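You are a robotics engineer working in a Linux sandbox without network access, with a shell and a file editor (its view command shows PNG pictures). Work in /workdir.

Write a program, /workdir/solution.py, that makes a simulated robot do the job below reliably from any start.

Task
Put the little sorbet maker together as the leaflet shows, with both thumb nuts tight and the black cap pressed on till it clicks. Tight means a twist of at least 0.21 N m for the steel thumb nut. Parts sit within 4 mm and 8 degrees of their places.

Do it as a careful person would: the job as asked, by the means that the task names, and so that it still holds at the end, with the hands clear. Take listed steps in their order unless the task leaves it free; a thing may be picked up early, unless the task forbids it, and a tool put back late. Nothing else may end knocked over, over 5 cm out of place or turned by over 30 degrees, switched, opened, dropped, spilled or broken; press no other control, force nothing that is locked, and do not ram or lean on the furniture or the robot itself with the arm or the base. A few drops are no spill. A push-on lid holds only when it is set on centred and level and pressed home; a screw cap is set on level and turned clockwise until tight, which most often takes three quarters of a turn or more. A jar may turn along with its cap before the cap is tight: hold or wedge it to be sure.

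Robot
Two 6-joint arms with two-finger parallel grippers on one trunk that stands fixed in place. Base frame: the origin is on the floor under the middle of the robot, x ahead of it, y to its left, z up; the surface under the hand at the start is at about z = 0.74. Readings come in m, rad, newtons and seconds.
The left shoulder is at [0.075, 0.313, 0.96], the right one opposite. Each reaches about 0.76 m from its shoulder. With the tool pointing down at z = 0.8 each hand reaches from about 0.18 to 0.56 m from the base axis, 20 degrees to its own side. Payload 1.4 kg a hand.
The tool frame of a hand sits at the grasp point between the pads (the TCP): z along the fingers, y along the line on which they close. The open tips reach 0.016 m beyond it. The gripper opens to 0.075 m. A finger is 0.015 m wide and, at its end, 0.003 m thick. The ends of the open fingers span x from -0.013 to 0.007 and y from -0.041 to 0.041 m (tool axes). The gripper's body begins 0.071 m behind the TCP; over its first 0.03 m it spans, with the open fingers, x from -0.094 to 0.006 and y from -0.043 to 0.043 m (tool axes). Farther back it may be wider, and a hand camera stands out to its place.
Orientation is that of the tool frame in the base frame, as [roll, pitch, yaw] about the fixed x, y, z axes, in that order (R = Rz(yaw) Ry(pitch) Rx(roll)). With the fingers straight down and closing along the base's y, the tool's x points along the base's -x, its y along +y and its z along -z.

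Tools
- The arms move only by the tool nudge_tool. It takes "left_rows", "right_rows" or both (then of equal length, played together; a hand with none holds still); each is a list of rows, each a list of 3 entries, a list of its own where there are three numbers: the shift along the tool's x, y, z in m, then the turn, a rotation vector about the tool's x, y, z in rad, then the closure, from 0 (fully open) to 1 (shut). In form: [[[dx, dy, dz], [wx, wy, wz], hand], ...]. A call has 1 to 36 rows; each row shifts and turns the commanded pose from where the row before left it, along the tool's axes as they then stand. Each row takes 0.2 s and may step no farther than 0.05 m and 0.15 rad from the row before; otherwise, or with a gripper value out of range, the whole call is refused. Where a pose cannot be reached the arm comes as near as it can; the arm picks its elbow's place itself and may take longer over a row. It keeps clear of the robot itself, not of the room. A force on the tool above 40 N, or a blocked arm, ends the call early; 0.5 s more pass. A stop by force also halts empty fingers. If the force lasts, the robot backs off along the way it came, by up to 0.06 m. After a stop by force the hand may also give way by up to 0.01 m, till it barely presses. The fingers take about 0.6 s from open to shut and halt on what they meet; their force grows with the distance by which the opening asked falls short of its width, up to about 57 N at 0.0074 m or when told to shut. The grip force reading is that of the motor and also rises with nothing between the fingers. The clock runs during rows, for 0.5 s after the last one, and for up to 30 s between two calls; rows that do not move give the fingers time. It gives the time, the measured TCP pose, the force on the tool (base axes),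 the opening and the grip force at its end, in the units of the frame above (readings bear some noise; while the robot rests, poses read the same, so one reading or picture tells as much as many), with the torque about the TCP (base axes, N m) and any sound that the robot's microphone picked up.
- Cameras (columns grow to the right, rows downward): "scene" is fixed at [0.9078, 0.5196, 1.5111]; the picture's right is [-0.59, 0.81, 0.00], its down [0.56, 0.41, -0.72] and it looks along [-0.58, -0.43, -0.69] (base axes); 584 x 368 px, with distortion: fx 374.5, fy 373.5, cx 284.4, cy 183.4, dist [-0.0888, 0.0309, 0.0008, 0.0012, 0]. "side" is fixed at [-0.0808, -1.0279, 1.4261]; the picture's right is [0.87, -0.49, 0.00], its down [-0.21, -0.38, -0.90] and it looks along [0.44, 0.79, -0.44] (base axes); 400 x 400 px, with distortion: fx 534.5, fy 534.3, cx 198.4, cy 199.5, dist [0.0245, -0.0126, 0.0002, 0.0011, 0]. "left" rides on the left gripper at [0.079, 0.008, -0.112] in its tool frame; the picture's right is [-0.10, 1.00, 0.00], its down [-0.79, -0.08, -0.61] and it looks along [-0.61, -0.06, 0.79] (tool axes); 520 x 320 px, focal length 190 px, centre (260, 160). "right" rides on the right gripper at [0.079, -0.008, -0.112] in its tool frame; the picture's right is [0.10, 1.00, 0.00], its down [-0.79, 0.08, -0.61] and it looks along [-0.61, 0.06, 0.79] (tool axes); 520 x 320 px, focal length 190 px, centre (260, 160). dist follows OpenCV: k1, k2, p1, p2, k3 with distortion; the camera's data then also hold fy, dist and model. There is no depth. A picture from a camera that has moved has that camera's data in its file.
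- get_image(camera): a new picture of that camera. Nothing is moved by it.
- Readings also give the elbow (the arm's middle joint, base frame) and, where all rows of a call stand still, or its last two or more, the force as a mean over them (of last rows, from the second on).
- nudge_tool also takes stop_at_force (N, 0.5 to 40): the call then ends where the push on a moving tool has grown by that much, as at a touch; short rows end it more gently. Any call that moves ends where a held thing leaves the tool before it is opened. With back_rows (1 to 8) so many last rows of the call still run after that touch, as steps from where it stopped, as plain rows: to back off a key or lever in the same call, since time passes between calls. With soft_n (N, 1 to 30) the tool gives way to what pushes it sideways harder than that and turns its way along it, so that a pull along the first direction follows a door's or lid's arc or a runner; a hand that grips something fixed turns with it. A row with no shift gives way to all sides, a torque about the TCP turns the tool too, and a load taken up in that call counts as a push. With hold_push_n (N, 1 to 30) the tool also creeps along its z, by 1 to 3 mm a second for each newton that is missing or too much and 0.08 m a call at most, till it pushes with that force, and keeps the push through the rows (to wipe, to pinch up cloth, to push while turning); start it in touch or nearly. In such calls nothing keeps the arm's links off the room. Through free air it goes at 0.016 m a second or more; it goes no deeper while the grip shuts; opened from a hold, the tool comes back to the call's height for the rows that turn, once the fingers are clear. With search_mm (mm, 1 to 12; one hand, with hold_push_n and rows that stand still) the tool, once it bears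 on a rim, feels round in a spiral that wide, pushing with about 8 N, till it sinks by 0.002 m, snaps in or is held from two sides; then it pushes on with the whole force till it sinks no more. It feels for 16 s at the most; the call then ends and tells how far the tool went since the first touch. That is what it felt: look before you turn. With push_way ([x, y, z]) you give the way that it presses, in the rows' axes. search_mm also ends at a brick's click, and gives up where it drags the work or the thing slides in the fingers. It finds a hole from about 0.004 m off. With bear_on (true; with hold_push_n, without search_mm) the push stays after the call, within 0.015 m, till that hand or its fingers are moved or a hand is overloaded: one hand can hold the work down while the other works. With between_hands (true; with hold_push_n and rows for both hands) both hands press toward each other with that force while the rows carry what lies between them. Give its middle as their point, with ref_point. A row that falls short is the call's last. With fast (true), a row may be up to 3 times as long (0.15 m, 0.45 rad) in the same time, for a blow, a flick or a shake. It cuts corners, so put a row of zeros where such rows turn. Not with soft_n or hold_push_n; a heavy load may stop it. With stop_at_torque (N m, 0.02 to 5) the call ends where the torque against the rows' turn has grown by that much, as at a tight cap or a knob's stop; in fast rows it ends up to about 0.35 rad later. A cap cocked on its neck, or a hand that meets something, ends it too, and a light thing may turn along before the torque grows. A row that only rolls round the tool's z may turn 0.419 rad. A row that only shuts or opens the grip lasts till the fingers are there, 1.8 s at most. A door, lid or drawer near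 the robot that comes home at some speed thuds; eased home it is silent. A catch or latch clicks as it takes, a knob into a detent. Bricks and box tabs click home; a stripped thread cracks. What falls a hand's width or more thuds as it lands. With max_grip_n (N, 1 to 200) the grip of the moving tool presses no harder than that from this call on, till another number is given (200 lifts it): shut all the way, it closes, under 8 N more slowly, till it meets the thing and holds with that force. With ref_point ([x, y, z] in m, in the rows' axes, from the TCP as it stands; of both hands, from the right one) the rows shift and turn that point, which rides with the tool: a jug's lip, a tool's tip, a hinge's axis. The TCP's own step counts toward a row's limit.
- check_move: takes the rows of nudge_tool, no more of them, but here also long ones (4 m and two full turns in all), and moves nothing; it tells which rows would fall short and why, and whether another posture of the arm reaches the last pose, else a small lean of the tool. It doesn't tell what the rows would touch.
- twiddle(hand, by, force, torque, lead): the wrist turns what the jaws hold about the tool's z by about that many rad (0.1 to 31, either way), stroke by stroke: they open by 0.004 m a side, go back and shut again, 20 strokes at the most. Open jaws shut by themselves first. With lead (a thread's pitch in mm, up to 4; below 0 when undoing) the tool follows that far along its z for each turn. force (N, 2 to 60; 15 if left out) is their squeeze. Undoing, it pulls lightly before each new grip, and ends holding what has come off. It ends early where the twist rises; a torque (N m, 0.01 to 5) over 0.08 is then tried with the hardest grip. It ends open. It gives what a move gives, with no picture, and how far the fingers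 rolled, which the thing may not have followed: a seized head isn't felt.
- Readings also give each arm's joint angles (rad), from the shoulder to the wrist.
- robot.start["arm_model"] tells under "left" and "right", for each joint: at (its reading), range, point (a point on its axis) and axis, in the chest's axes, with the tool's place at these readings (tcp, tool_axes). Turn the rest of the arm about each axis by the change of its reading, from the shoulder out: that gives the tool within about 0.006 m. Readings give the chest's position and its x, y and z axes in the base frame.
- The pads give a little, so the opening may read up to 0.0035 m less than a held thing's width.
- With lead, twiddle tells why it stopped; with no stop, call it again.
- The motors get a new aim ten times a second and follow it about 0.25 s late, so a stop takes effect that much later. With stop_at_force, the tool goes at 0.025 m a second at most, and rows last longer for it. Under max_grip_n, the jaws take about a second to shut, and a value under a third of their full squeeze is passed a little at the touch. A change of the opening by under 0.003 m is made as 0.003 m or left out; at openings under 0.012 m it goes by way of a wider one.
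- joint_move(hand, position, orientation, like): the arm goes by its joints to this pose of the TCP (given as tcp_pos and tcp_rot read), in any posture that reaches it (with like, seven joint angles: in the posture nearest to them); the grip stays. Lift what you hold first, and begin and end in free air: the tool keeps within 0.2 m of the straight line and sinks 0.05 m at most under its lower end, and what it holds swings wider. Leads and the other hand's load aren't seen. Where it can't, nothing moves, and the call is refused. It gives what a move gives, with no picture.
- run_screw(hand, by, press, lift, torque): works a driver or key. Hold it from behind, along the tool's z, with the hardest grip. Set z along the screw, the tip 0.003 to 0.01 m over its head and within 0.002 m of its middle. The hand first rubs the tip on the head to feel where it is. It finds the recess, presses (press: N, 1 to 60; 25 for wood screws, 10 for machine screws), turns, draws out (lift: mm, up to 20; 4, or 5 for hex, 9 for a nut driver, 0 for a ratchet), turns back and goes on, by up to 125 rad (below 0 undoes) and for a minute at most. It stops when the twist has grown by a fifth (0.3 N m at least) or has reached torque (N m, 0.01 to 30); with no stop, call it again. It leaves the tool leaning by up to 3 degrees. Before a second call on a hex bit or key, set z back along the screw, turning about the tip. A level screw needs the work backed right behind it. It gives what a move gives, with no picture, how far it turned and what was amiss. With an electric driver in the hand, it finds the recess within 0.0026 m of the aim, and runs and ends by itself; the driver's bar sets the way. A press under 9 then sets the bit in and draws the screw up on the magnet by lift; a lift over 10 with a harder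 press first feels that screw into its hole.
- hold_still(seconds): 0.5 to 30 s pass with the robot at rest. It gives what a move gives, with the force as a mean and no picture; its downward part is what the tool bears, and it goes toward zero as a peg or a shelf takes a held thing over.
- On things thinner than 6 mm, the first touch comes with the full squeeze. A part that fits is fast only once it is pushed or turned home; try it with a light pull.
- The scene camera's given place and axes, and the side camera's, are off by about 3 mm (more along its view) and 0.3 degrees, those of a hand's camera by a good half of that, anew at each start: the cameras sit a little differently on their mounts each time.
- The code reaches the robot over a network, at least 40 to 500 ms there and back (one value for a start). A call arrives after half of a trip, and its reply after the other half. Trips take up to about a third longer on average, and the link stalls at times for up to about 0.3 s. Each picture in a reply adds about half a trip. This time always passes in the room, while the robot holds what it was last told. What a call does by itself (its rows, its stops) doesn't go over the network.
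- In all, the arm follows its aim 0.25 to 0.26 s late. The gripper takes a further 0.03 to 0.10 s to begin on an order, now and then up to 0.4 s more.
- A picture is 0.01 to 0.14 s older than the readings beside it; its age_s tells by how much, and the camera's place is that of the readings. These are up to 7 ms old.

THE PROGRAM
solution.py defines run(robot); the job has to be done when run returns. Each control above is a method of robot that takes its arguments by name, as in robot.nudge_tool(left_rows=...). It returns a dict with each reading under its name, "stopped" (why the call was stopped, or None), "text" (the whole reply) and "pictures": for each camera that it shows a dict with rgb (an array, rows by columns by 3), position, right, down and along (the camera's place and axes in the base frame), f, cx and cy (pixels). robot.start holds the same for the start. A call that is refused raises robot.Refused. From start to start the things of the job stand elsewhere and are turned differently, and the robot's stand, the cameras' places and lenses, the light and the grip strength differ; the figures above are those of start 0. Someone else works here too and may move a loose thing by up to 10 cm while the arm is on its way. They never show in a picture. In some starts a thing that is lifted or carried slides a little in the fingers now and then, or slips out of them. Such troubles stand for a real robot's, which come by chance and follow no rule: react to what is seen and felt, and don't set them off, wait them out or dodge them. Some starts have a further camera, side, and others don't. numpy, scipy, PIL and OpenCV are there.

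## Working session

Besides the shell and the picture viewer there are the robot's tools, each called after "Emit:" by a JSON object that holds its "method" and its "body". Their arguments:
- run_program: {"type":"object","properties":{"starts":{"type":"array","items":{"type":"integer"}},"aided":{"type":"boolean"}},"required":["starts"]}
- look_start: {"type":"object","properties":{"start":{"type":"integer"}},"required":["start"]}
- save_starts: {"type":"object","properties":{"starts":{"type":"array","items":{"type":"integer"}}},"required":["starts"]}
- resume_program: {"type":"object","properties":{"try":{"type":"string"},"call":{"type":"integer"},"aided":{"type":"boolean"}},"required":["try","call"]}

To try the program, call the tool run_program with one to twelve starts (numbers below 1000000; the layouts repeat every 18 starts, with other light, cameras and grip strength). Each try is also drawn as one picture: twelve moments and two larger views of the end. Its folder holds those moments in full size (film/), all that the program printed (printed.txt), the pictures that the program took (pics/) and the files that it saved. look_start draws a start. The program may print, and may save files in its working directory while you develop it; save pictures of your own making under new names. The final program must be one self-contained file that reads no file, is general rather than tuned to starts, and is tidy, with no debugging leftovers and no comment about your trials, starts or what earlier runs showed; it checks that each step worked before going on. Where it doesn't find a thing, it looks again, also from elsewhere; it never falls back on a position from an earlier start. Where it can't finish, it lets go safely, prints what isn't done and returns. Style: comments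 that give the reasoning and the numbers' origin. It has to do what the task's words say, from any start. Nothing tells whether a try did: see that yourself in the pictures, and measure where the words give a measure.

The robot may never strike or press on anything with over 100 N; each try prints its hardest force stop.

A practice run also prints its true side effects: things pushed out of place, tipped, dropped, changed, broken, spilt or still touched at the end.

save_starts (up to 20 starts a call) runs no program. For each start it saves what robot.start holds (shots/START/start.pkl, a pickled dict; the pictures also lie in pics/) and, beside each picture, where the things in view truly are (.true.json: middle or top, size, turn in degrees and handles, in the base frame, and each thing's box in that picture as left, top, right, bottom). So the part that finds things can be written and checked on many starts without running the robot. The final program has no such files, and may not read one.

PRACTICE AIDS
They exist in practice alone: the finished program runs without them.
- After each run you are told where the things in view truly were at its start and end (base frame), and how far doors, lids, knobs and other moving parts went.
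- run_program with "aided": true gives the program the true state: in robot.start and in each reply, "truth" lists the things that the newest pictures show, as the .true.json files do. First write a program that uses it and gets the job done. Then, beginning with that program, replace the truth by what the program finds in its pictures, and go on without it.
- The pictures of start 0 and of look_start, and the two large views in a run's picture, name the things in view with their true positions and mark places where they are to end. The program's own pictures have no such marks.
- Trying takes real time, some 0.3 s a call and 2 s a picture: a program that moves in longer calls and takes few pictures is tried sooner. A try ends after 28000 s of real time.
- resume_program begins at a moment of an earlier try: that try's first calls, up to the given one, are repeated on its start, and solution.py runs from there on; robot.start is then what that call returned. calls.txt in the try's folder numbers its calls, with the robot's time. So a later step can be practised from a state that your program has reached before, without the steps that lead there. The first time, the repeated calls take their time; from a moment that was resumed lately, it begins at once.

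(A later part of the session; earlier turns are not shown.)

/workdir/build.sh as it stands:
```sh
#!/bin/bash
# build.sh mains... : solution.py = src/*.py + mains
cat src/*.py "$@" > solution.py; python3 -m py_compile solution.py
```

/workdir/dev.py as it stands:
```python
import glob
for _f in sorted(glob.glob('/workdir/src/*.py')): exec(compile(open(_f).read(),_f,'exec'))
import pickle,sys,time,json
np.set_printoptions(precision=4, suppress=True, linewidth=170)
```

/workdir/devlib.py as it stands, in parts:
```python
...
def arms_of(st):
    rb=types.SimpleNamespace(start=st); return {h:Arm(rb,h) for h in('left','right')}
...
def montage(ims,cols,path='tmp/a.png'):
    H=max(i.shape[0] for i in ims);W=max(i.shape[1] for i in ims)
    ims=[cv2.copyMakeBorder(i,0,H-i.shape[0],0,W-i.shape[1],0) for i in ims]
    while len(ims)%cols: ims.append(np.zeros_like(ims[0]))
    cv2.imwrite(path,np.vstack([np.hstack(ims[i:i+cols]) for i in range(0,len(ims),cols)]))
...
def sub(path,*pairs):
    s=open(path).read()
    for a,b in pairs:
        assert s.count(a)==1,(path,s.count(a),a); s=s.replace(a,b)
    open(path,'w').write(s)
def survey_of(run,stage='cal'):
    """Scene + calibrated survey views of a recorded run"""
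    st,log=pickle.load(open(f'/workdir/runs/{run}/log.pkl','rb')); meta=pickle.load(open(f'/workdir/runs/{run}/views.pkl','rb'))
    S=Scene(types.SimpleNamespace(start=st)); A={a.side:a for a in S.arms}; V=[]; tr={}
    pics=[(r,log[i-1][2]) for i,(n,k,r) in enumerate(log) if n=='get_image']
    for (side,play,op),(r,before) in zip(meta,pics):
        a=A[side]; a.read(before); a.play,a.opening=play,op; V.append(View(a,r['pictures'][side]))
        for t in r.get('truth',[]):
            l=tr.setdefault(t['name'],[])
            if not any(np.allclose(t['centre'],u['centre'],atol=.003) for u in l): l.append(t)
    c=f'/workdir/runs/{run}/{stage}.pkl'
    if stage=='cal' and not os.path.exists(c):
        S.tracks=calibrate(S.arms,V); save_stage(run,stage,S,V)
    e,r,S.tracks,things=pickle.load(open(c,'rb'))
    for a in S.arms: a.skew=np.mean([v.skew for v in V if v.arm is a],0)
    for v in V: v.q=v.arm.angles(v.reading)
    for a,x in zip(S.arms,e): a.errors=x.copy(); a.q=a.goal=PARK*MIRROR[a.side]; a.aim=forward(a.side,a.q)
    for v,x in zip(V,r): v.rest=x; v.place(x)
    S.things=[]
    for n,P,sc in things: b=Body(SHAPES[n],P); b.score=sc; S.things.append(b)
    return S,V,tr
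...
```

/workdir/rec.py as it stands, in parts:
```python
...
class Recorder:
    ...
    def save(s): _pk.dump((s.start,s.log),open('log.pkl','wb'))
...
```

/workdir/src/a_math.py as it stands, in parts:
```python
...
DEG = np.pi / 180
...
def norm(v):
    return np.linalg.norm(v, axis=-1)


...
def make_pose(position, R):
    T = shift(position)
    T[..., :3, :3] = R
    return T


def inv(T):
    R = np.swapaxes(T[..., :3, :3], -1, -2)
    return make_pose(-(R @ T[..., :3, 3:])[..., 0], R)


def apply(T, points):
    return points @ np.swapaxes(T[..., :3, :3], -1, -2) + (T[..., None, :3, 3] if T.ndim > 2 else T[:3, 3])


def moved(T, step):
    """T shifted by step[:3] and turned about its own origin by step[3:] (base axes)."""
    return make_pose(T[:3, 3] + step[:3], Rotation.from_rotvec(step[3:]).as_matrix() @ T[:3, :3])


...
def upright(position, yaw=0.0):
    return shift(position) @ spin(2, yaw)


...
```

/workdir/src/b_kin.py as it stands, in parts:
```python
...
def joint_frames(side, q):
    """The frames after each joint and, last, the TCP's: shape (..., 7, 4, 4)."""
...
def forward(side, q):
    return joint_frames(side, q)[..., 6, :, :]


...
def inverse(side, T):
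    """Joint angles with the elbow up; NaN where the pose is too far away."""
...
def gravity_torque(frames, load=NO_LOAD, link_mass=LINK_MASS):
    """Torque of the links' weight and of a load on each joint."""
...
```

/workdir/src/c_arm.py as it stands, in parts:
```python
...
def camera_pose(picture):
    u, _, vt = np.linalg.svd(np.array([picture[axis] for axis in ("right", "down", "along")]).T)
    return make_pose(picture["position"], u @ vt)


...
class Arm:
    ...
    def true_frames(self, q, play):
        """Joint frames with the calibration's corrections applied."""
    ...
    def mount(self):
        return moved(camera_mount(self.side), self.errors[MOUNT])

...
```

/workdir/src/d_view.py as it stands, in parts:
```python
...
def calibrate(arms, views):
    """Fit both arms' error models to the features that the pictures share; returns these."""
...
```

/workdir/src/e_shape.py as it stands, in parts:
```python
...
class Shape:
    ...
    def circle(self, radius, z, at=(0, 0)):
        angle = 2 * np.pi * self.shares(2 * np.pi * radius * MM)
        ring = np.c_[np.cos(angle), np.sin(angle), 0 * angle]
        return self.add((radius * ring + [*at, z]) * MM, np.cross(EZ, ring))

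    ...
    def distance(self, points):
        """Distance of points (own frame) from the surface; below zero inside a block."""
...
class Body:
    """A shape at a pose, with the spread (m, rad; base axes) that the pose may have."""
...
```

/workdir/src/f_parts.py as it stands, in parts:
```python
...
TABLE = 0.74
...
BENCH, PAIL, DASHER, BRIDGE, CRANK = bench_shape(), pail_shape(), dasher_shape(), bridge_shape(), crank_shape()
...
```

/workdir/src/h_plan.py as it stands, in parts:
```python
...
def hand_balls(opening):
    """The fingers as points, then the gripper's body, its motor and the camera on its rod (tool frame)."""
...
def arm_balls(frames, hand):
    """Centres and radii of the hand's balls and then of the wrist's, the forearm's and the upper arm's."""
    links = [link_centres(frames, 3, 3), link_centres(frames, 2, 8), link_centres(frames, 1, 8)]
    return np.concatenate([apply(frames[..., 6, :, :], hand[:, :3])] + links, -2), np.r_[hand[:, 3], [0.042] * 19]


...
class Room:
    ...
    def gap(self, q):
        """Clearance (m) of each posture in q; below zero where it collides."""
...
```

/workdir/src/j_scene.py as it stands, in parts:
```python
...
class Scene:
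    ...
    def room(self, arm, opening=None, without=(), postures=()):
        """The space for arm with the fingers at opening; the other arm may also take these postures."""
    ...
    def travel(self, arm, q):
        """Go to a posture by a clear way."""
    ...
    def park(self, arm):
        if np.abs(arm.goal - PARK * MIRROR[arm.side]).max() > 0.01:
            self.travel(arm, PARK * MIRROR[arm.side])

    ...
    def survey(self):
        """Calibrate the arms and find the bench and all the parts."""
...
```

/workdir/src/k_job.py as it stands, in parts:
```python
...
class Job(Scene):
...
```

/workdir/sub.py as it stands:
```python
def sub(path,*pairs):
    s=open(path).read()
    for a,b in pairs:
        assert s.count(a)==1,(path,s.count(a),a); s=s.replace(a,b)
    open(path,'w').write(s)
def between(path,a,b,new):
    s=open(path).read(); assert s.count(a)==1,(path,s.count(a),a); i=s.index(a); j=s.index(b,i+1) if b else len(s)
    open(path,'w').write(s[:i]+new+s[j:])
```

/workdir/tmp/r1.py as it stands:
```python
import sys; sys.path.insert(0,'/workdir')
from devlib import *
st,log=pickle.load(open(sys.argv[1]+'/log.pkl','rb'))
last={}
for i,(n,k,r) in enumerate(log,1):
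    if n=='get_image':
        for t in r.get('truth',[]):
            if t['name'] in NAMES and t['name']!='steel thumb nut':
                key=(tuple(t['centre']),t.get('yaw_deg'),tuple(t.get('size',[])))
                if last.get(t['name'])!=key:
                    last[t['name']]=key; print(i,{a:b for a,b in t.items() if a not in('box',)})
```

```bash
cd /workdir && cat > t7.py <<'E'
def run(robot):
    robot=Recorder(robot); S=Job(robot); S.shots=[]; meta=[]
    look=S.look
    def rec(arm):
        v=look(arm); meta.append((arm.side,v.play,v.opening)); return v
    S.look=rec
    try:
        S.survey(); rng=np.random.default_rng(int(abs(robot.start['left_tcp_pos'][0])*1e4))
        for arm in S.arms:
            q=rng.uniform([-1.3,-0.9,-1.05,-0.6,-1.2,-1.9],[1.3,1.4,1.38,1.45,1.2,1.9],(40000,6))
            C=forward(arm.side,q)@arm.mount(); d=(C[:,2,3]-TABLE)/np.maximum(-C[:,2,2],1e-3); hit=C[:,:3,3]+d[:,None]*C[:,:3,2]
            q=q[(C[:,2,2]<-.45)&(d<.42)&(hit[:,0]>.2)&(hit[:,0]<.58)&(abs(hit[:,1])<.5)][:2500]
            q=q[S.room(arm).gap(q)>.03]; tau=gravity_torque(joint_frames(arm.side,q))[:,2]; print(len(q),np.percentile(tau,[0,10,50,90]))
            pick=[]
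            for t in np.linspace(tau.min(),5.5,22):
                o=np.argsort(abs(tau-t))[:12]; o=[k for k in o if k not in pick]
                pick.append(max(o,key=lambda k:min([9]+[norm(q[k]-q[j]) for j in pick])))
            todo=list(q[pick])
            while todo:
                k=int(np.argmin([abs(x-arm.goal).max() for x in todo])); x=todo.pop(k)
                try: S.travel(arm,x); S.look(arm)
                except Trouble as e: print(e)
            S.park(arm)
    except Exception: print(_tb.format_exc())
    finally: robot.save(); _pk.dump(meta,open('views.pkl','wb'))
E
./build.sh rec.py t7.py
```

```text
(no output)
```

Emit:
{"method": "run_program", "body": {"starts": [1,5,9,7], "aided": true}}

```text
start 1: the program ran to its end; ended at 384 s after 145 calls; force stops 0; side effects: none; picture: runs/017_start1/film.png
truly, at the start (base frame, m): little sorbet pail middle [0.484, -0.027, 0.838], turned -6.0 degrees; little cream can middle [0.568, -0.229, 0.807], turned -98.0 degrees; little dasher middle [0.448, -0.298, 0.838], turned -99.0 degrees; can lid middle [0.436, -0.186, 0.753], turned -89.0 degrees; iron bridge middle [0.565, 0.277, 0.766], turned -90.0 degrees; little crank middle [0.374, 0.142, 0.769], turned -40.0 degrees; steel thumb nut middle [0.353, 0.234, 0.749], turned 141.0 degrees; steel thumb nut middle [0.473, 0.279, 0.757], turned -106.0 degrees; shaft cap middle [0.476, 0.205, 0.758], turned -140.0 degrees; brass column middle [0.418, 0.495, 0.79], turned -90.0 degrees
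truly, at the end (base frame, m): little sorbet pail middle [0.484, -0.027, 0.838], turned -6.0 degrees; little cream can middle [0.568, -0.229, 0.807], turned -98.0 degrees; little dasher middle [0.448, -0.298, 0.838], turned -99.0 degrees; can lid middle [0.436, -0.186, 0.753], turned -89.0 degrees; iron bridge middle [0.565, 0.277, 0.766], turned -90.0 degrees; little crank middle [0.374, 0.142, 0.769], turned -40.0 degrees; steel thumb nut middle [0.353, 0.234, 0.749], turned 141.0 degrees; steel thumb nut middle [0.473, 0.279, 0.757], turned -106.0 degrees; shaft cap middle [0.476, 0.205, 0.758], turned -140.0 degrees; brass column middle [0.418, 0.495, 0.79], turned -90.0 degrees; feeder flower middle [0.418, 0.58, 0.763], turned -90.0 degrees; roof knob middle [0.418, 0.54, 0.763], turned -90.0 degrees; feeder flower middle [0.418, 0.625, 0.763], turned -90.0 degrees; feeder flower middle [0.418, 0.67, 0.763], turned -90.0 degrees; feeder flower middle [0.418, 0.715, 0.763], turned -90.0 degrees; feeder roof middle [0.538, 0.533, 0.757], turned -90.0 degrees
bench [0.5583 0.2832 0.7405] 1 0 0.56
pail [ 0.4787 -0.0219  0.7392] 174 0 0.71
can [ 0.5648 -0.2237  0.7401] 3 0 0.59
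lid [ 0.432  -0.1821  0.7404] 0 0 0.77
dasher [ 0.4452 -0.2937  0.74  ] 81 0 0.61
bridge [0.5586 0.283  0.7584] 91 0 0.77
crank [0.3388 0.1704 0.7418] -39 9 0.73
cap [0.4699 0.2097 0.7475] 0 0 0.74
nut [0.3453 0.2382 0.7405] -8 0 0.73
nut [0.466  0.2848 0.7477] 44 0 0.67
404 [1.68742507 3.16006588 4.44103782 5.21997124]
313 [1.66209965 3.07280373 4.49713981 5.29942894]

start 5: the program ran to its end; ended at 324 s after 144 calls; force stops 0; side effects: none; picture: runs/017_start5/film.png
truly, at the start (base frame, m): little sorbet pail middle [0.398, -0.053, 0.838], turned -87.0 degrees; little cream can middle [0.426, -0.233, 0.807], turned -91.0 degrees; little dasher middle [0.405, -0.379, 0.838], turned 13.0 degrees; can lid middle [0.281, -0.301, 0.753], turned -33.0 degrees; iron bridge middle [0.476, 0.227, 0.766], turned -90.0 degrees; little crank middle [0.281, 0.355, 0.769], turned 47.0 degrees; steel thumb nut middle [0.362, 0.172, 0.757], turned 132.0 degrees; steel thumb nut middle [0.262, 0.049, 0.749], turned -44.0 degrees; shaft cap middle [0.355, 0.29, 0.758], turned -61.0 degrees; sorbet maker leaflet middle [0.629, 0.167, 0.873], turned -90.0 degrees; brass column middle [0.318, 0.445, 0.79], turned -90.0 degrees; roof knob middle [0.318, 0.49, 0.763], turned -90.0 degrees
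truly, at the end (base frame, m): little sorbet pail middle [0.398, -0.053, 0.838], turned -87.0 degrees; little cream can middle [0.426, -0.233, 0.807], turned -91.0 degrees; little dasher middle [0.405, -0.379, 0.838], turned 13.0 degrees; can lid middle [0.281, -0.301, 0.753], turned -33.0 degrees; iron bridge middle [0.476, 0.227, 0.766], turned -90.0 degrees; little crank middle [0.281, 0.355, 0.769], turned 47.0 degrees; steel thumb nut middle [0.362, 0.172, 0.757], turned 132.0 degrees; steel thumb nut middle [0.262, 0.049, 0.749], turned -44.0 degrees; shaft cap middle [0.355, 0.29, 0.758], turned -61.0 degrees; feeder flower middle [0.318, 0.53, 0.763], turned -90.0 degrees; feeder flower middle [0.318, 0.575, 0.763], turned -90.0 degrees; brass column middle [0.318, 0.445, 0.79], turned -90.0 degrees; roof knob middle [0.318, 0.49, 0.763], turned -90.0 degrees; feeder roof middle [0.438, 0.483, 0.757], turned -90.0 degrees; feeder cover middle [0.445, 0.65, 0.75], turned -90.0 degrees
bench [0.4808 0.2269 0.7404] 0 0 0.57
pail [ 0.4141 -0.0543  0.7393] 94 0 0.65
can [ 0.4432 -0.2339  0.7401] 3 0 0.54
lid [ 0.2981 -0.3023  0.7402] 2 0 0.69
dasher [ 0.422  -0.3805  0.7399] 13 0 0.57
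bridge [0.491  0.2271 0.7587] 90 0 0.77
crank [0.2701 0.3268 0.7413] 48 9 0.68
cap [0.3694 0.2895 0.7461] 0 0 0.74
nut [0.2771 0.0475 0.7399] 45 0 0.7
nut [0.3771 0.1713 0.7477] 43 0 0.65
273 [2.47764745 3.58649472 4.56933934 5.28118886]
192 [2.79155118 3.56903382 4.72982532 5.31188782]

start 9: the program ran to its end; ended at 317 s after 144 calls; force stops 0; side effects: none; picture: runs/017_start9/film.png
truly, at the start (base frame, m): little sorbet pail middle [0.322, -0.036, 0.838], turned 160.0 degrees; little cream can middle [0.446, -0.223, 0.807], turned -105.0 degrees; little dasher middle [0.339, -0.375, 0.838], turned -116.0 degrees; can lid middle [0.308, -0.221, 0.753], turned -98.0 degrees; iron bridge middle [0.465, 0.227, 0.766], turned -90.0 degrees; little crank middle [0.383, 0.176, 0.777], turned -27.0 degrees; steel thumb nut middle [0.387, 0.384, 0.749], turned 82.0 degrees; steel thumb nut middle [0.272, 0.243, 0.749], turned -100.0 degrees; shaft cap middle [0.499, 0.027, 0.75], turned -119.0 degrees; brass column middle [0.318, 0.445, 0.79], turned -90.0 degrees; sorbet maker leaflet middle [0.629, 0.167, 0.873], turned -90.0 degrees; roof knob middle [0.318, 0.49, 0.763], turned -90.0 degrees; feeder flower middle [0.318, 0.53, 0.763], turned -90.0 degrees; feeder roof middle [0.438, 0.483, 0.757], turned -90.0 degrees
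truly, at the end (base frame, m): little sorbet pail middle [0.322, -0.036, 0.838], turned 160.0 degrees; little cream can middle [0.446, -0.223, 0.807], turned -105.0 degrees; little dasher middle [0.339, -0.375, 0.838], turned -116.0 degrees; can lid middle [0.308, -0.221, 0.753], turned -98.0 degrees; iron bridge middle [0.465, 0.227, 0.766], turned -90.0 degrees; little crank middle [0.383, 0.176, 0.777], turned -27.0 degrees; steel thumb nut middle [0.387, 0.384, 0.749], turned 82.0 degrees; steel thumb nut middle [0.272, 0.243, 0.749], turned -100.0 degrees; shaft cap middle [0.499, 0.027, 0.75], turned -119.0 degrees; feeder flower middle [0.318, 0.53, 0.763], turned -90.0 degrees; brass column middle [0.318, 0.445, 0.79], turned -90.0 degrees; feeder flower middle [0.318, 0.575, 0.763], turned -90.0 degrees; roof knob middle [0.318, 0.49, 0.763], turned -90.0 degrees; feeder flower middle [0.318, 0.62, 0.763], turned -90.0 degrees; feeder flower middle [0.318, 0.665, 0.763], turned -90.0 degrees; feeder roof middle [0.438, 0.483, 0.757], turned -90.0 degrees
bench [0.4657 0.2271 0.7406] 0 0 0.61
pail [ 0.322  -0.0369  0.7394] 160 0 0.66
can [ 0.4457 -0.2233  0.7397] 6 0 0.53
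lid [ 0.3079 -0.2221  0.7404] 1 0 0.75
dasher [ 0.3393 -0.376   0.7399] 64 0 0.59
bridge [0.4659 0.2267 0.7579] 90 0 0.82
crank [0.3497 0.1922 0.7493] -27 9 0.72
cap [0.4996 0.0263 0.7375] 0 0 0.59
nut [0.2721 0.2426 0.74  ] -10 0 0.66
nut [0.3879 0.3837 0.7388] 52 0 0.66
285 [2.11277362 3.30401527 4.4107259  5.22931614]
116 [2.21010965 4.10544447 4.80177954 5.54446897]

start 7: the program ran to its end; ended at 329 s after 144 calls; force stops 0; side effects: none; picture: runs/017_start7/film.png
truly, at the start (base frame, m): little sorbet pail middle [0.461, 0.059, 0.838], turned -93.0 degrees; little cream can middle [0.501, -0.175, 0.807], turned -82.0 degrees; little dasher middle [0.348, -0.221, 0.838], turned 116.0 degrees; can lid middle [0.283, 0.036, 0.753], turned -25.0 degrees; iron bridge middle [0.515, 0.327, 0.766], turned -90.0 degrees; little crank middle [0.295, 0.231, 0.769], turned -92.0 degrees; steel thumb nut middle [0.466, 0.337, 0.757], turned 135.0 degrees; steel thumb nut middle [0.313, 0.408, 0.749], turned -43.0 degrees; shaft cap middle [0.299, 0.136, 0.75], turned 161.0 degrees; brass column middle [0.368, 0.545, 0.79], turned -90.0 degrees; roof knob middle [0.368, 0.59, 0.763], turned -90.0 degrees; sorbet maker leaflet middle [0.679, 0.267, 0.873], turned -90.0 degrees; feeder flower middle [0.368, 0.63, 0.763], turned -90.0 degrees
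truly, at the end (base frame, m): little sorbet pail middle [0.461, 0.059, 0.838], turned -93.0 degrees; little cream can middle [0.501, -0.175, 0.807], turned -82.0 degrees; little dasher middle [0.352, -0.349, 0.768], turned -169.0 degrees; can lid middle [0.283, 0.036, 0.753], turned -25.0 degrees; iron bridge middle [0.515, 0.327, 0.766], turned -90.0 degrees; little crank middle [0.295, 0.231, 0.769], turned -92.0 degrees; steel thumb nut middle [0.466, 0.337, 0.757], turned 135.0 degrees; steel thumb nut middle [0.313, 0.408, 0.749], turned -43.0 degrees; shaft cap middle [0.299, 0.136, 0.75], turned 161.0 degrees; brass column middle [0.368, 0.545, 0.79], turned -90.0 degrees; roof knob middle [0.368, 0.59, 0.763], turned -90.0 degrees; feeder flower middle [0.368, 0.63, 0.763], turned -90.0 degrees; feeder flower middle [0.368, 0.675, 0.763], turned -90.0 degrees; feeder flower middle [0.368, 0.72, 0.763], turned -90.0 degrees; feeder flower middle [0.368, 0.765, 0.763], turned -90.0 degrees; feeder roof middle [0.488, 0.583, 0.757], turned -90.0 degrees
bench [0.5184 0.3316 0.7402] 1 0 0.57
pail [0.4663 0.0627 0.7392] 88 0 0.69
can [ 0.5089 -0.172   0.7402] -3 0 0.57
lid [0.2884 0.0373 0.7404] 0 0 0.74
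dasher [ 0.3557 -0.2195  0.7399] 116 0 0.61
bridge [0.5183 0.3316 0.7584] 90 0 0.77
crank [0.2991 0.2701 0.7421] -92 9 0.69
cap [0.3032 0.1378 0.7391] 0 0 0.75
nut [0.3155 0.4108 0.7398] 47 0 0.72
nut [0.4688 0.3415 0.7473] 47 0 0.7
317 [2.16470256 3.17956266 4.52369689 5.22832245]
262 [1.91158375 3.43270534 4.57757845 5.22095746]
```

```bash
cd /workdir && python3 tmp/r1.py runs/017_start7 | grep dasher; python3 - <<'E'
import pickle
for s in (1,5,9,7):
    st,log=pickle.load(open(f'/workdir/runs/017_start{s}/log.pkl','rb')); print(s,log[0][2]['real'][0]%10000,log[-1][2]['real'][1]%10000)
E
ls runs/017_start7 runs/017_start7/film; head -20 runs/017_start7/calls.txt
```

```text
4 {'name': 'little dasher', 'centre': [0.348, -0.221, 0.838], 'size': [0.073, 0.073, 0.196], 'yaw': 116.0, 'tilt': 0, 'foot_top_z': [0.74, 0.936]}
137 {'name': 'little dasher', 'centre': [0.32, -0.316, 0.821], 'size': [0.073, 0.073, 0.196], 'yaw': 136.0, 'tilt': 54, 'foot_top_z': [0.721, 0.92]}
139 {'name': 'little dasher', 'centre': [0.352, -0.349, 0.768], 'size': [0.073, 0.073, 0.196], 'yaw': -169.0, 'tilt': 90, 'foot_top_z': [0.717, 0.82]}
1 4437.724462985992 5138.103563308716
5 4436.235602617264 5071.8764045238495
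9 4437.0786464214325 5055.695662736893
7 4436.52995967865 5084.016370534897
runs/017_start7:
calls.txt
film
film.png
log.pkl
pics
printed.txt
solution.py
views.pkl

runs/017_start7/film:
00_0s.png
01_23s.png
02_37s.png
03_58s.png
04_77s.png
05_99s.png
06_145s.png
07_177s.png
08_222s.png
09_264s.png
10_295s.png
11_329s.png
1 3.0 s nudge_tool
2 7.1 s nudge_tool
3 9.9 s nudge_tool
4 10.0 s get_image
5 14.1 s nudge_tool
6 14.2 s get_image
7 17.3 s nudge_tool
8 17.4 s get_image
9 22.5 s nudge_tool
10 22.6 s get_image
11 26.0 s nudge_tool
12 26.1 s get_image
13 28.4 s nudge_tool
14 28.5 s get_image
15 32.6 s nudge_tool
16 32.8 s get_image
17 36.7 s nudge_tool
18 36.9 s get_image
19 39.2 s nudge_tool
20 39.3 s get_image
```

View /workdir/runs/017_start7/film.png

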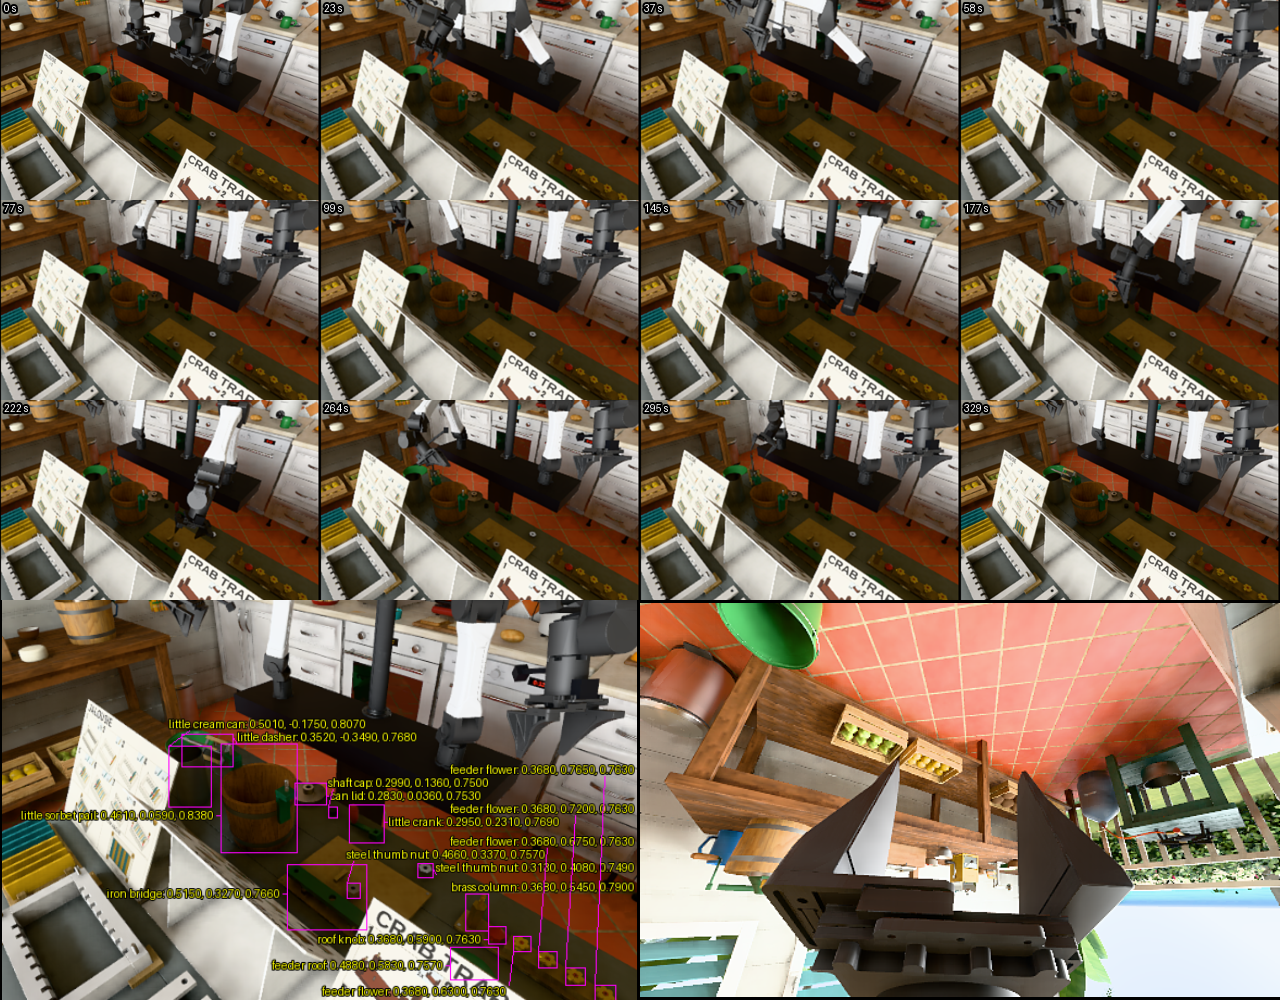

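```bash
cd /workdir && cat > tmp/n5.py <<'E'
import sys; sys.path.insert(0,'/workdir')
from devlib import *
st,log=pickle.load(open('runs/017_start7/log.pkl','rb'))
S,V,tr=survey_of('017_start7'); arm=S.arms[1]; print(len(V))
d=Body(DASHER,upright([.3557,-.2195,.74],116*DEG))
def pose(r,h='right'): return make_pose(r[h+'_tcp_pos'],Rotation.from_euler('xyz',r[h+'_tcp_rot']).as_matrix())
for i in range(129,138):
    n,k,r=log[i]
    if n!='nudge_tool': print(i+1,n); continue
    j=i-1
    while log[j][0]!='nudge_tool': j-=1
    T=pose(log[j][2]); print(i+1,len(k['right_rows']),r['stopped'],r['right_ft_force'],r['t']-log[j][2]['t'])
    for row in k['right_rows']:
        T=T@moved(np.eye(4),np.r_[row[0],row[1]]); q=inverse('right',T)
        c,rad=arm_balls(arm.true_frames(q,0.),hand_balls(.075)); g=DASHER.distance(apply(inv(d.pose),c))-rad; kk=g.argmin()
        if g.min()<.05: print('   ',q.round(2),T[:3,3].round(3),'gap %.3f'%g.min(),kk,len(rad),(hand_balls(.075)[kk] if kk<len(rad)-19 else ''),apply(inv(d.pose),c[kk]).round(3))
E
python3 - <<'E'
from sub import *
sub('devlib.py',("S.tracks=calibrate(S.arms,V); save","S.tracks=calibrate(S.arms,V[:24]); save"))
E
python3 tmp/n5.py
```

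```text
68
130 20 None [1.7, -0.4, 1.7] 4.699999999999989
    [ 0.7  -0.22  0.76  0.42 -0.51 -0.42] [ 0.346 -0.186  0.949] gap 0.042 13 227 [ 0.0029 -0.0375  0.011   0.    ] [ 0.01  -0.024  0.232]
    [ 0.7  -0.22  0.75  0.43 -0.55 -0.48] [ 0.349 -0.193  0.956] gap 0.049 5 227 [ 0.001  -0.0375  0.016   0.    ] [ 0.002 -0.028  0.238]
    [ 0.7  -0.23  0.74  0.44 -0.59 -0.54] [ 0.351 -0.201  0.964] gap 0.042 1 227 [0.001  0.0375 0.016  0.    ] [ 0.047 -0.009  0.196]
    [ 0.7  -0.24  0.74  0.45 -0.63 -0.6 ] [ 0.354 -0.208  0.971] gap 0.032 1 227 [0.001  0.0375 0.016  0.    ] [ 0.037 -0.006  0.203]
    [ 0.7  -0.24  0.73  0.47 -0.67 -0.66] [ 0.355 -0.215  0.98 ] gap 0.024 3 227 [0.001  0.0405 0.016  0.    ] [ 0.029 -0.002  0.208]
    [ 0.7  -0.25  0.73  0.47 -0.71 -0.73] [ 0.357 -0.222  0.988] gap 0.025 3 227 [0.001  0.0405 0.016  0.    ] [0.019 0.001 0.215]
    [ 0.7  -0.25  0.72  0.49 -0.75 -0.79] [ 0.358 -0.228  0.997] gap 0.028 3 227 [0.001  0.0405 0.016  0.    ] [0.01  0.004 0.223]
    [ 0.69 -0.26  0.72  0.5  -0.79 -0.85] [ 0.359 -0.235  1.006] gap 0.036 2 227 [-0.005   0.0405  0.016   0.    ] [0.005 0.003 0.232]
    [ 0.69 -0.26  0.71  0.51 -0.83 -0.91] [ 0.359 -0.24   1.015] gap 0.045 2 227 [-0.005   0.0405  0.016   0.    ] [-0.004  0.007  0.24 ]
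    [ 0.72 -0.24  0.79  0.57 -0.93 -1.07] [ 0.344 -0.26   1.002] gap 0.043 69 227 [-0.0391  0.0535 -0.0276  0.0017] [0.032 0.049 0.228]
    [ 0.75 -0.19  0.96  0.6  -0.84 -0.91] [ 0.301 -0.275  0.93 ] gap 0.028 4 227 [-0.005  -0.0375  0.016   0.    ] [-0.032  0.032  0.209]
    [ 0.77 -0.17  1.04  0.61 -0.79 -0.84] [ 0.277 -0.287  0.902] gap 0.029 99 227 [-0.0485 -0.0569 -0.0379  0.0023] [0.028 0.036 0.208]
    [ 0.78 -0.16  1.09  0.61 -0.77 -0.8 ] [ 0.262 -0.295  0.888] gap 0.037 122 227 [-0.0578 -0.0603 -0.0482  0.0029] [0.038 0.045 0.198]
    [ 0.78 -0.15  1.1   0.61 -0.76 -0.79] [ 0.259 -0.297  0.885] gap 0.041 122 227 [-0.0578 -0.0603 -0.0482  0.0029] [0.037 0.048 0.194]
131 get_image
132 14 None [-0.2, -7.0, 0.4] 3.7000000000000455
    [ 0.79 -0.21  1.08  0.6  -0.79 -0.79] [ 0.268 -0.288  0.898] gap 0.035 122 227 [-0.0578 -0.0603 -0.0482  0.0029] [0.042 0.042 0.213]
    [ 0.86 -0.25  1.09  0.59 -0.78 -0.79] [ 0.268 -0.273  0.901] gap 0.039 99 227 [-0.0485 -0.0569 -0.0379  0.0023] [0.046 0.045 0.214]
    [ 0.94 -0.3   1.1   0.57 -0.78 -0.78] [ 0.267 -0.252  0.906] gap 0.043 60 227 [-0.0297 -0.0502 -0.0173  0.001 ] [0.043 0.048 0.21 ]
    [ 0.98 -0.33  1.1   0.56 -0.78 -0.77] [ 0.266 -0.241  0.908] gap 0.043 6 227 [-0.005  -0.0405  0.016   0.    ] [0.02  0.048 0.191]
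    [ 1.   -0.33  1.1   0.55 -0.78 -0.77] [ 0.265 -0.238  0.909] gap 0.043 6 227 [-0.005  -0.0405  0.016   0.    ] [0.023 0.047 0.192]
    [ 1.   -0.28  1.05  0.53 -0.8  -0.81] [ 0.275 -0.225  0.917] gap 0.028 6 227 [-0.005  -0.0405  0.016   0.    ] [0.032 0.033 0.201]
    [ 1.03 -0.2   0.98  0.49 -0.82 -0.86] [ 0.29  -0.2    0.926] gap 0.042 7 227 [ 0.001  -0.0405  0.016   0.    ] [0.046 0.012 0.212]
133 get_image
134 17 None [-0.4, -1.8, -0.6] 4.2999999999999545
    [ 0.96  0.3   0.63  0.45 -0.95 -1.31] [ 0.368 -0.139  0.917] gap 0.047 2 227 [-0.005   0.0405  0.016   0.    ] [ 0.061 -0.024  0.15 ]
    [ 0.92  0.28  0.66  0.51 -0.95 -1.31] [ 0.364 -0.165  0.915] gap 0.029 3 227 [0.001  0.0405 0.016  0.    ] [ 0.035 -0.006  0.154]
    [ 0.91  0.27  0.67  0.52 -0.95 -1.31] [ 0.362 -0.171  0.915] gap 0.024 3 227 [0.001  0.0405 0.016  0.    ] [ 0.03  -0.002  0.154]
    [ 0.93  0.3   0.64  0.55 -0.93 -1.3 ] [ 0.361 -0.163  0.91 ] gap 0.032 3 227 [0.001  0.0405 0.016  0.    ] [ 0.038 -0.003  0.15 ]
    [ 0.95  0.32  0.62  0.63 -0.9  -1.27] [ 0.352 -0.163  0.904] gap 0.037 3 227 [0.001  0.0405 0.016  0.    ] [0.042 0.005 0.145]
    [ 0.97  0.34  0.6   0.74 -0.85 -1.23] [ 0.338 -0.163  0.897] gap 0.032 2 227 [-0.005   0.0405  0.016   0.    ] [0.053 0.02  0.135]
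    [ 1.    0.36  0.57  0.86 -0.8  -1.19] [ 0.323 -0.165  0.892] gap 0.031 0 227 [-0.005   0.0375  0.016   0.    ] [0.059 0.034 0.133]
    [ 1.02  0.38  0.55  0.97 -0.75 -1.15] [ 0.307 -0.169  0.89 ] gap 0.041 5 227 [ 0.001  -0.0375  0.016   0.    ] [ 0.077 -0.022  0.142]
    [ 1.05  0.4   0.52  1.08 -0.7  -1.1 ] [ 0.291 -0.173  0.891] gap 0.044 5 227 [ 0.001  -0.0375  0.016   0.    ] [ 0.08  -0.005  0.138]
    [ 1.07  0.43  0.5   1.2  -0.64 -1.06] [ 0.275 -0.178  0.895] gap 0.045 5 227 [ 0.001  -0.0375  0.016   0.    ] [0.081 0.013 0.138]
    [ 1.1   0.45  0.48  1.3  -0.6  -1.02] [ 0.26  -0.183  0.902] gap 0.046 5 227 [ 0.001  -0.0375  0.016   0.    ] [0.082 0.03  0.14 ]
    [ 1.11  0.46  0.46  1.36 -0.57 -1.  ] [ 0.252 -0.185  0.906] gap 0.046 5 227 [ 0.001  -0.0375  0.016   0.    ] [0.082 0.04  0.142]
    [ 1.11  0.46  0.46  1.37 -0.56 -1.  ] [ 0.25  -0.186  0.907] gap 0.046 5 227 [ 0.001  -0.0375  0.016   0.    ] [0.082 0.042 0.143]
135 get_image
136 19 None [-0.2, 1.2, 1.4] 4.800000000000011
    [ 1.07  0.43  0.49  1.35 -0.57 -0.98] [ 0.252 -0.198  0.907] gap 0.040 6 227 [-0.005  -0.0405  0.016   0.    ] [0.073 0.043 0.139]
    [ 1.    0.4   0.54  1.31 -0.54 -0.94] [ 0.251 -0.219  0.903] gap 0.041 45 227 [-0.0204 -0.0468 -0.007   0.0004] [0.077 0.045 0.14 ]
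    [ 0.94  0.38  0.57  1.29 -0.52 -0.91] [ 0.248 -0.234  0.9  ] gap 0.041 63 227 [ 0.0089 -0.0502 -0.0173  0.001 ] [0.046 0.045 0.166]
    [ 0.89  0.36  0.6   1.27 -0.51 -0.89] [ 0.245 -0.249  0.897] gap 0.036 103 227 [ 0.0111 -0.0569 -0.0379  0.0023] [0.04  0.043 0.179]
    [ 0.83  0.34  0.63  1.25 -0.49 -0.86] [ 0.239 -0.262  0.894] gap 0.031 187 227 [ 0.013  -0.0645 -0.0688  0.0041] [0.039 0.038 0.2  ]
    [ 0.78  0.32  0.66  1.22 -0.47 -0.84] [ 0.234 -0.276  0.89 ] gap 0.035 185 227 [-0.0174 -0.0645 -0.0688  0.0041] [0.044 0.042 0.179]
    [ 0.73  0.31  0.69  1.2  -0.46 -0.81] [ 0.228 -0.287  0.887] gap 0.032 181 227 [-0.0783 -0.0645 -0.0688  0.0041] [0.073 0.034 0.138]
    [ 0.67  0.29  0.72  1.18 -0.44 -0.79] [ 0.222 -0.298  0.884] gap 0.027 180 227 [-0.0936 -0.0645 -0.0688  0.0041] [0.067 0.034 0.128]
    [ 0.61  0.27  0.76  1.16 -0.42 -0.76] [ 0.213 -0.309  0.881] gap 0.032 180 227 [-0.0936 -0.0645 -0.0688  0.0041] [0.05  0.039 0.127]
    [ 0.6   0.26  0.76  1.15 -0.42 -0.76] [ 0.211 -0.311  0.88 ] gap 0.034 180 227 [-0.0936 -0.0645 -0.0688  0.0041] [0.046 0.041 0.127]
    [ 0.57  0.26  0.77  1.14 -0.43 -0.79] [ 0.216 -0.317  0.878] gap 0.032 180 227 [-0.0936 -0.0645 -0.0688  0.0041] [0.039 0.039 0.126]
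    [ 0.5   0.27  0.77  1.09 -0.45 -0.85] [ 0.223 -0.327  0.871] gap 0.026 210 227  [0.073 0.072 0.233]
    [ 0.39  0.27  0.78  1.02 -0.46 -0.95] [ 0.231 -0.344  0.862] gap 0.023 210 227  [0.047 0.07  0.228]
    [ 0.29  0.28  0.79  0.95 -0.48 -1.04] [ 0.237 -0.363  0.853] gap 0.024 210 227  [0.021 0.07  0.224]
    [ 0.18  0.28  0.8   0.88 -0.49 -1.13] [ 0.242 -0.382  0.846] gap 0.027 209 227  [-0.008  0.062  0.254]
    [ 0.07  0.29  0.82  0.82 -0.51 -1.22] [ 0.244 -0.404  0.839] gap 0.024 209 227  [-0.034  0.07   0.25 ]
    [-0.02  0.3   0.82  0.76 -0.52 -1.31] [ 0.244 -0.424  0.833] gap 0.034 209 227  [-0.057  0.08   0.247]
    [-0.08  0.3   0.83  0.72 -0.53 -1.35] [ 0.243 -0.436  0.83 ] gap 0.041 209 227  [-0.069  0.087  0.245]
    [-0.09  0.3   0.83  0.71 -0.53 -1.36] [ 0.243 -0.439  0.83 ] gap 0.042 209 227  [-0.072  0.089  0.245]
137 get_image
138 10 None [-4.9, 3.5, 1.8] 2.900000000000034
    [-0.1   0.31  0.79  0.77 -0.5  -1.35] [ 0.246 -0.437  0.833] gap 0.037 209 227  [-0.079  0.083  0.251]
    [-0.15  0.36  0.71  0.83 -0.47 -1.35] [ 0.248 -0.443  0.832] gap 0.045 210 227  [-0.091  0.085  0.214]
```

```bash
cd /workdir && cat > tmp/n6.py <<'E'
import sys; sys.path.insert(0,'/workdir')
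from devlib import *
ims=[]
for s in map(int,sys.argv[1:]):
    st=pickle.load(open(f'shots/{s}/start.pkl','rb')); A=arms_of(st)
    for cam in ('side','scene'):
        if cam not in st['pictures']: continue
        p=st['pictures'][cam]; C=camera_pose(p); K=np.array([[p['f'],0,p['cx']],[0,p.get('fy',p['f']),p['cy']],[0,0,1]]); sc=5
        for h,a in A.items():
            F=a.frames; c,r=arm_balls(F,hand_balls(.075)); x=apply(inv(C),c)
            u=cv2.projectPoints(x,np.zeros(3),np.zeros(3),K,np.array(p['dist']))[0][:,0]-.5
            m=u[-17]; w=.2/x[-17,2]*p['f']
            if not(20<m[0]<p['rgb'].shape[1]-20 and 20<m[1]<p['rgb'].shape[0]-20): continue
            k=250/w; M=np.array([[k,0,250-k*m[0]],[0,k,250-k*m[1]]]); im=cv2.warpAffine(p['rgb'][...,::-1],M,(500,500),flags=cv2.INTER_CUBIC)
            im=(255*(im/255.)**.6).astype(np.uint8)
            for uu,rr,d in zip(u,r,x[:,2]):
                if rr>.01: cv2.circle(im,tuple((M@np.r_[uu,1]).astype(int)),int(rr/d*p['f']*k),(0,255,255),1)
            ims.append(im)
print(len(ims)); montage(ims[:6],3)
E
python3 tmp/n6.py 0 1 2 3 4 5 6 7 8 9 10
```

```text
37
```

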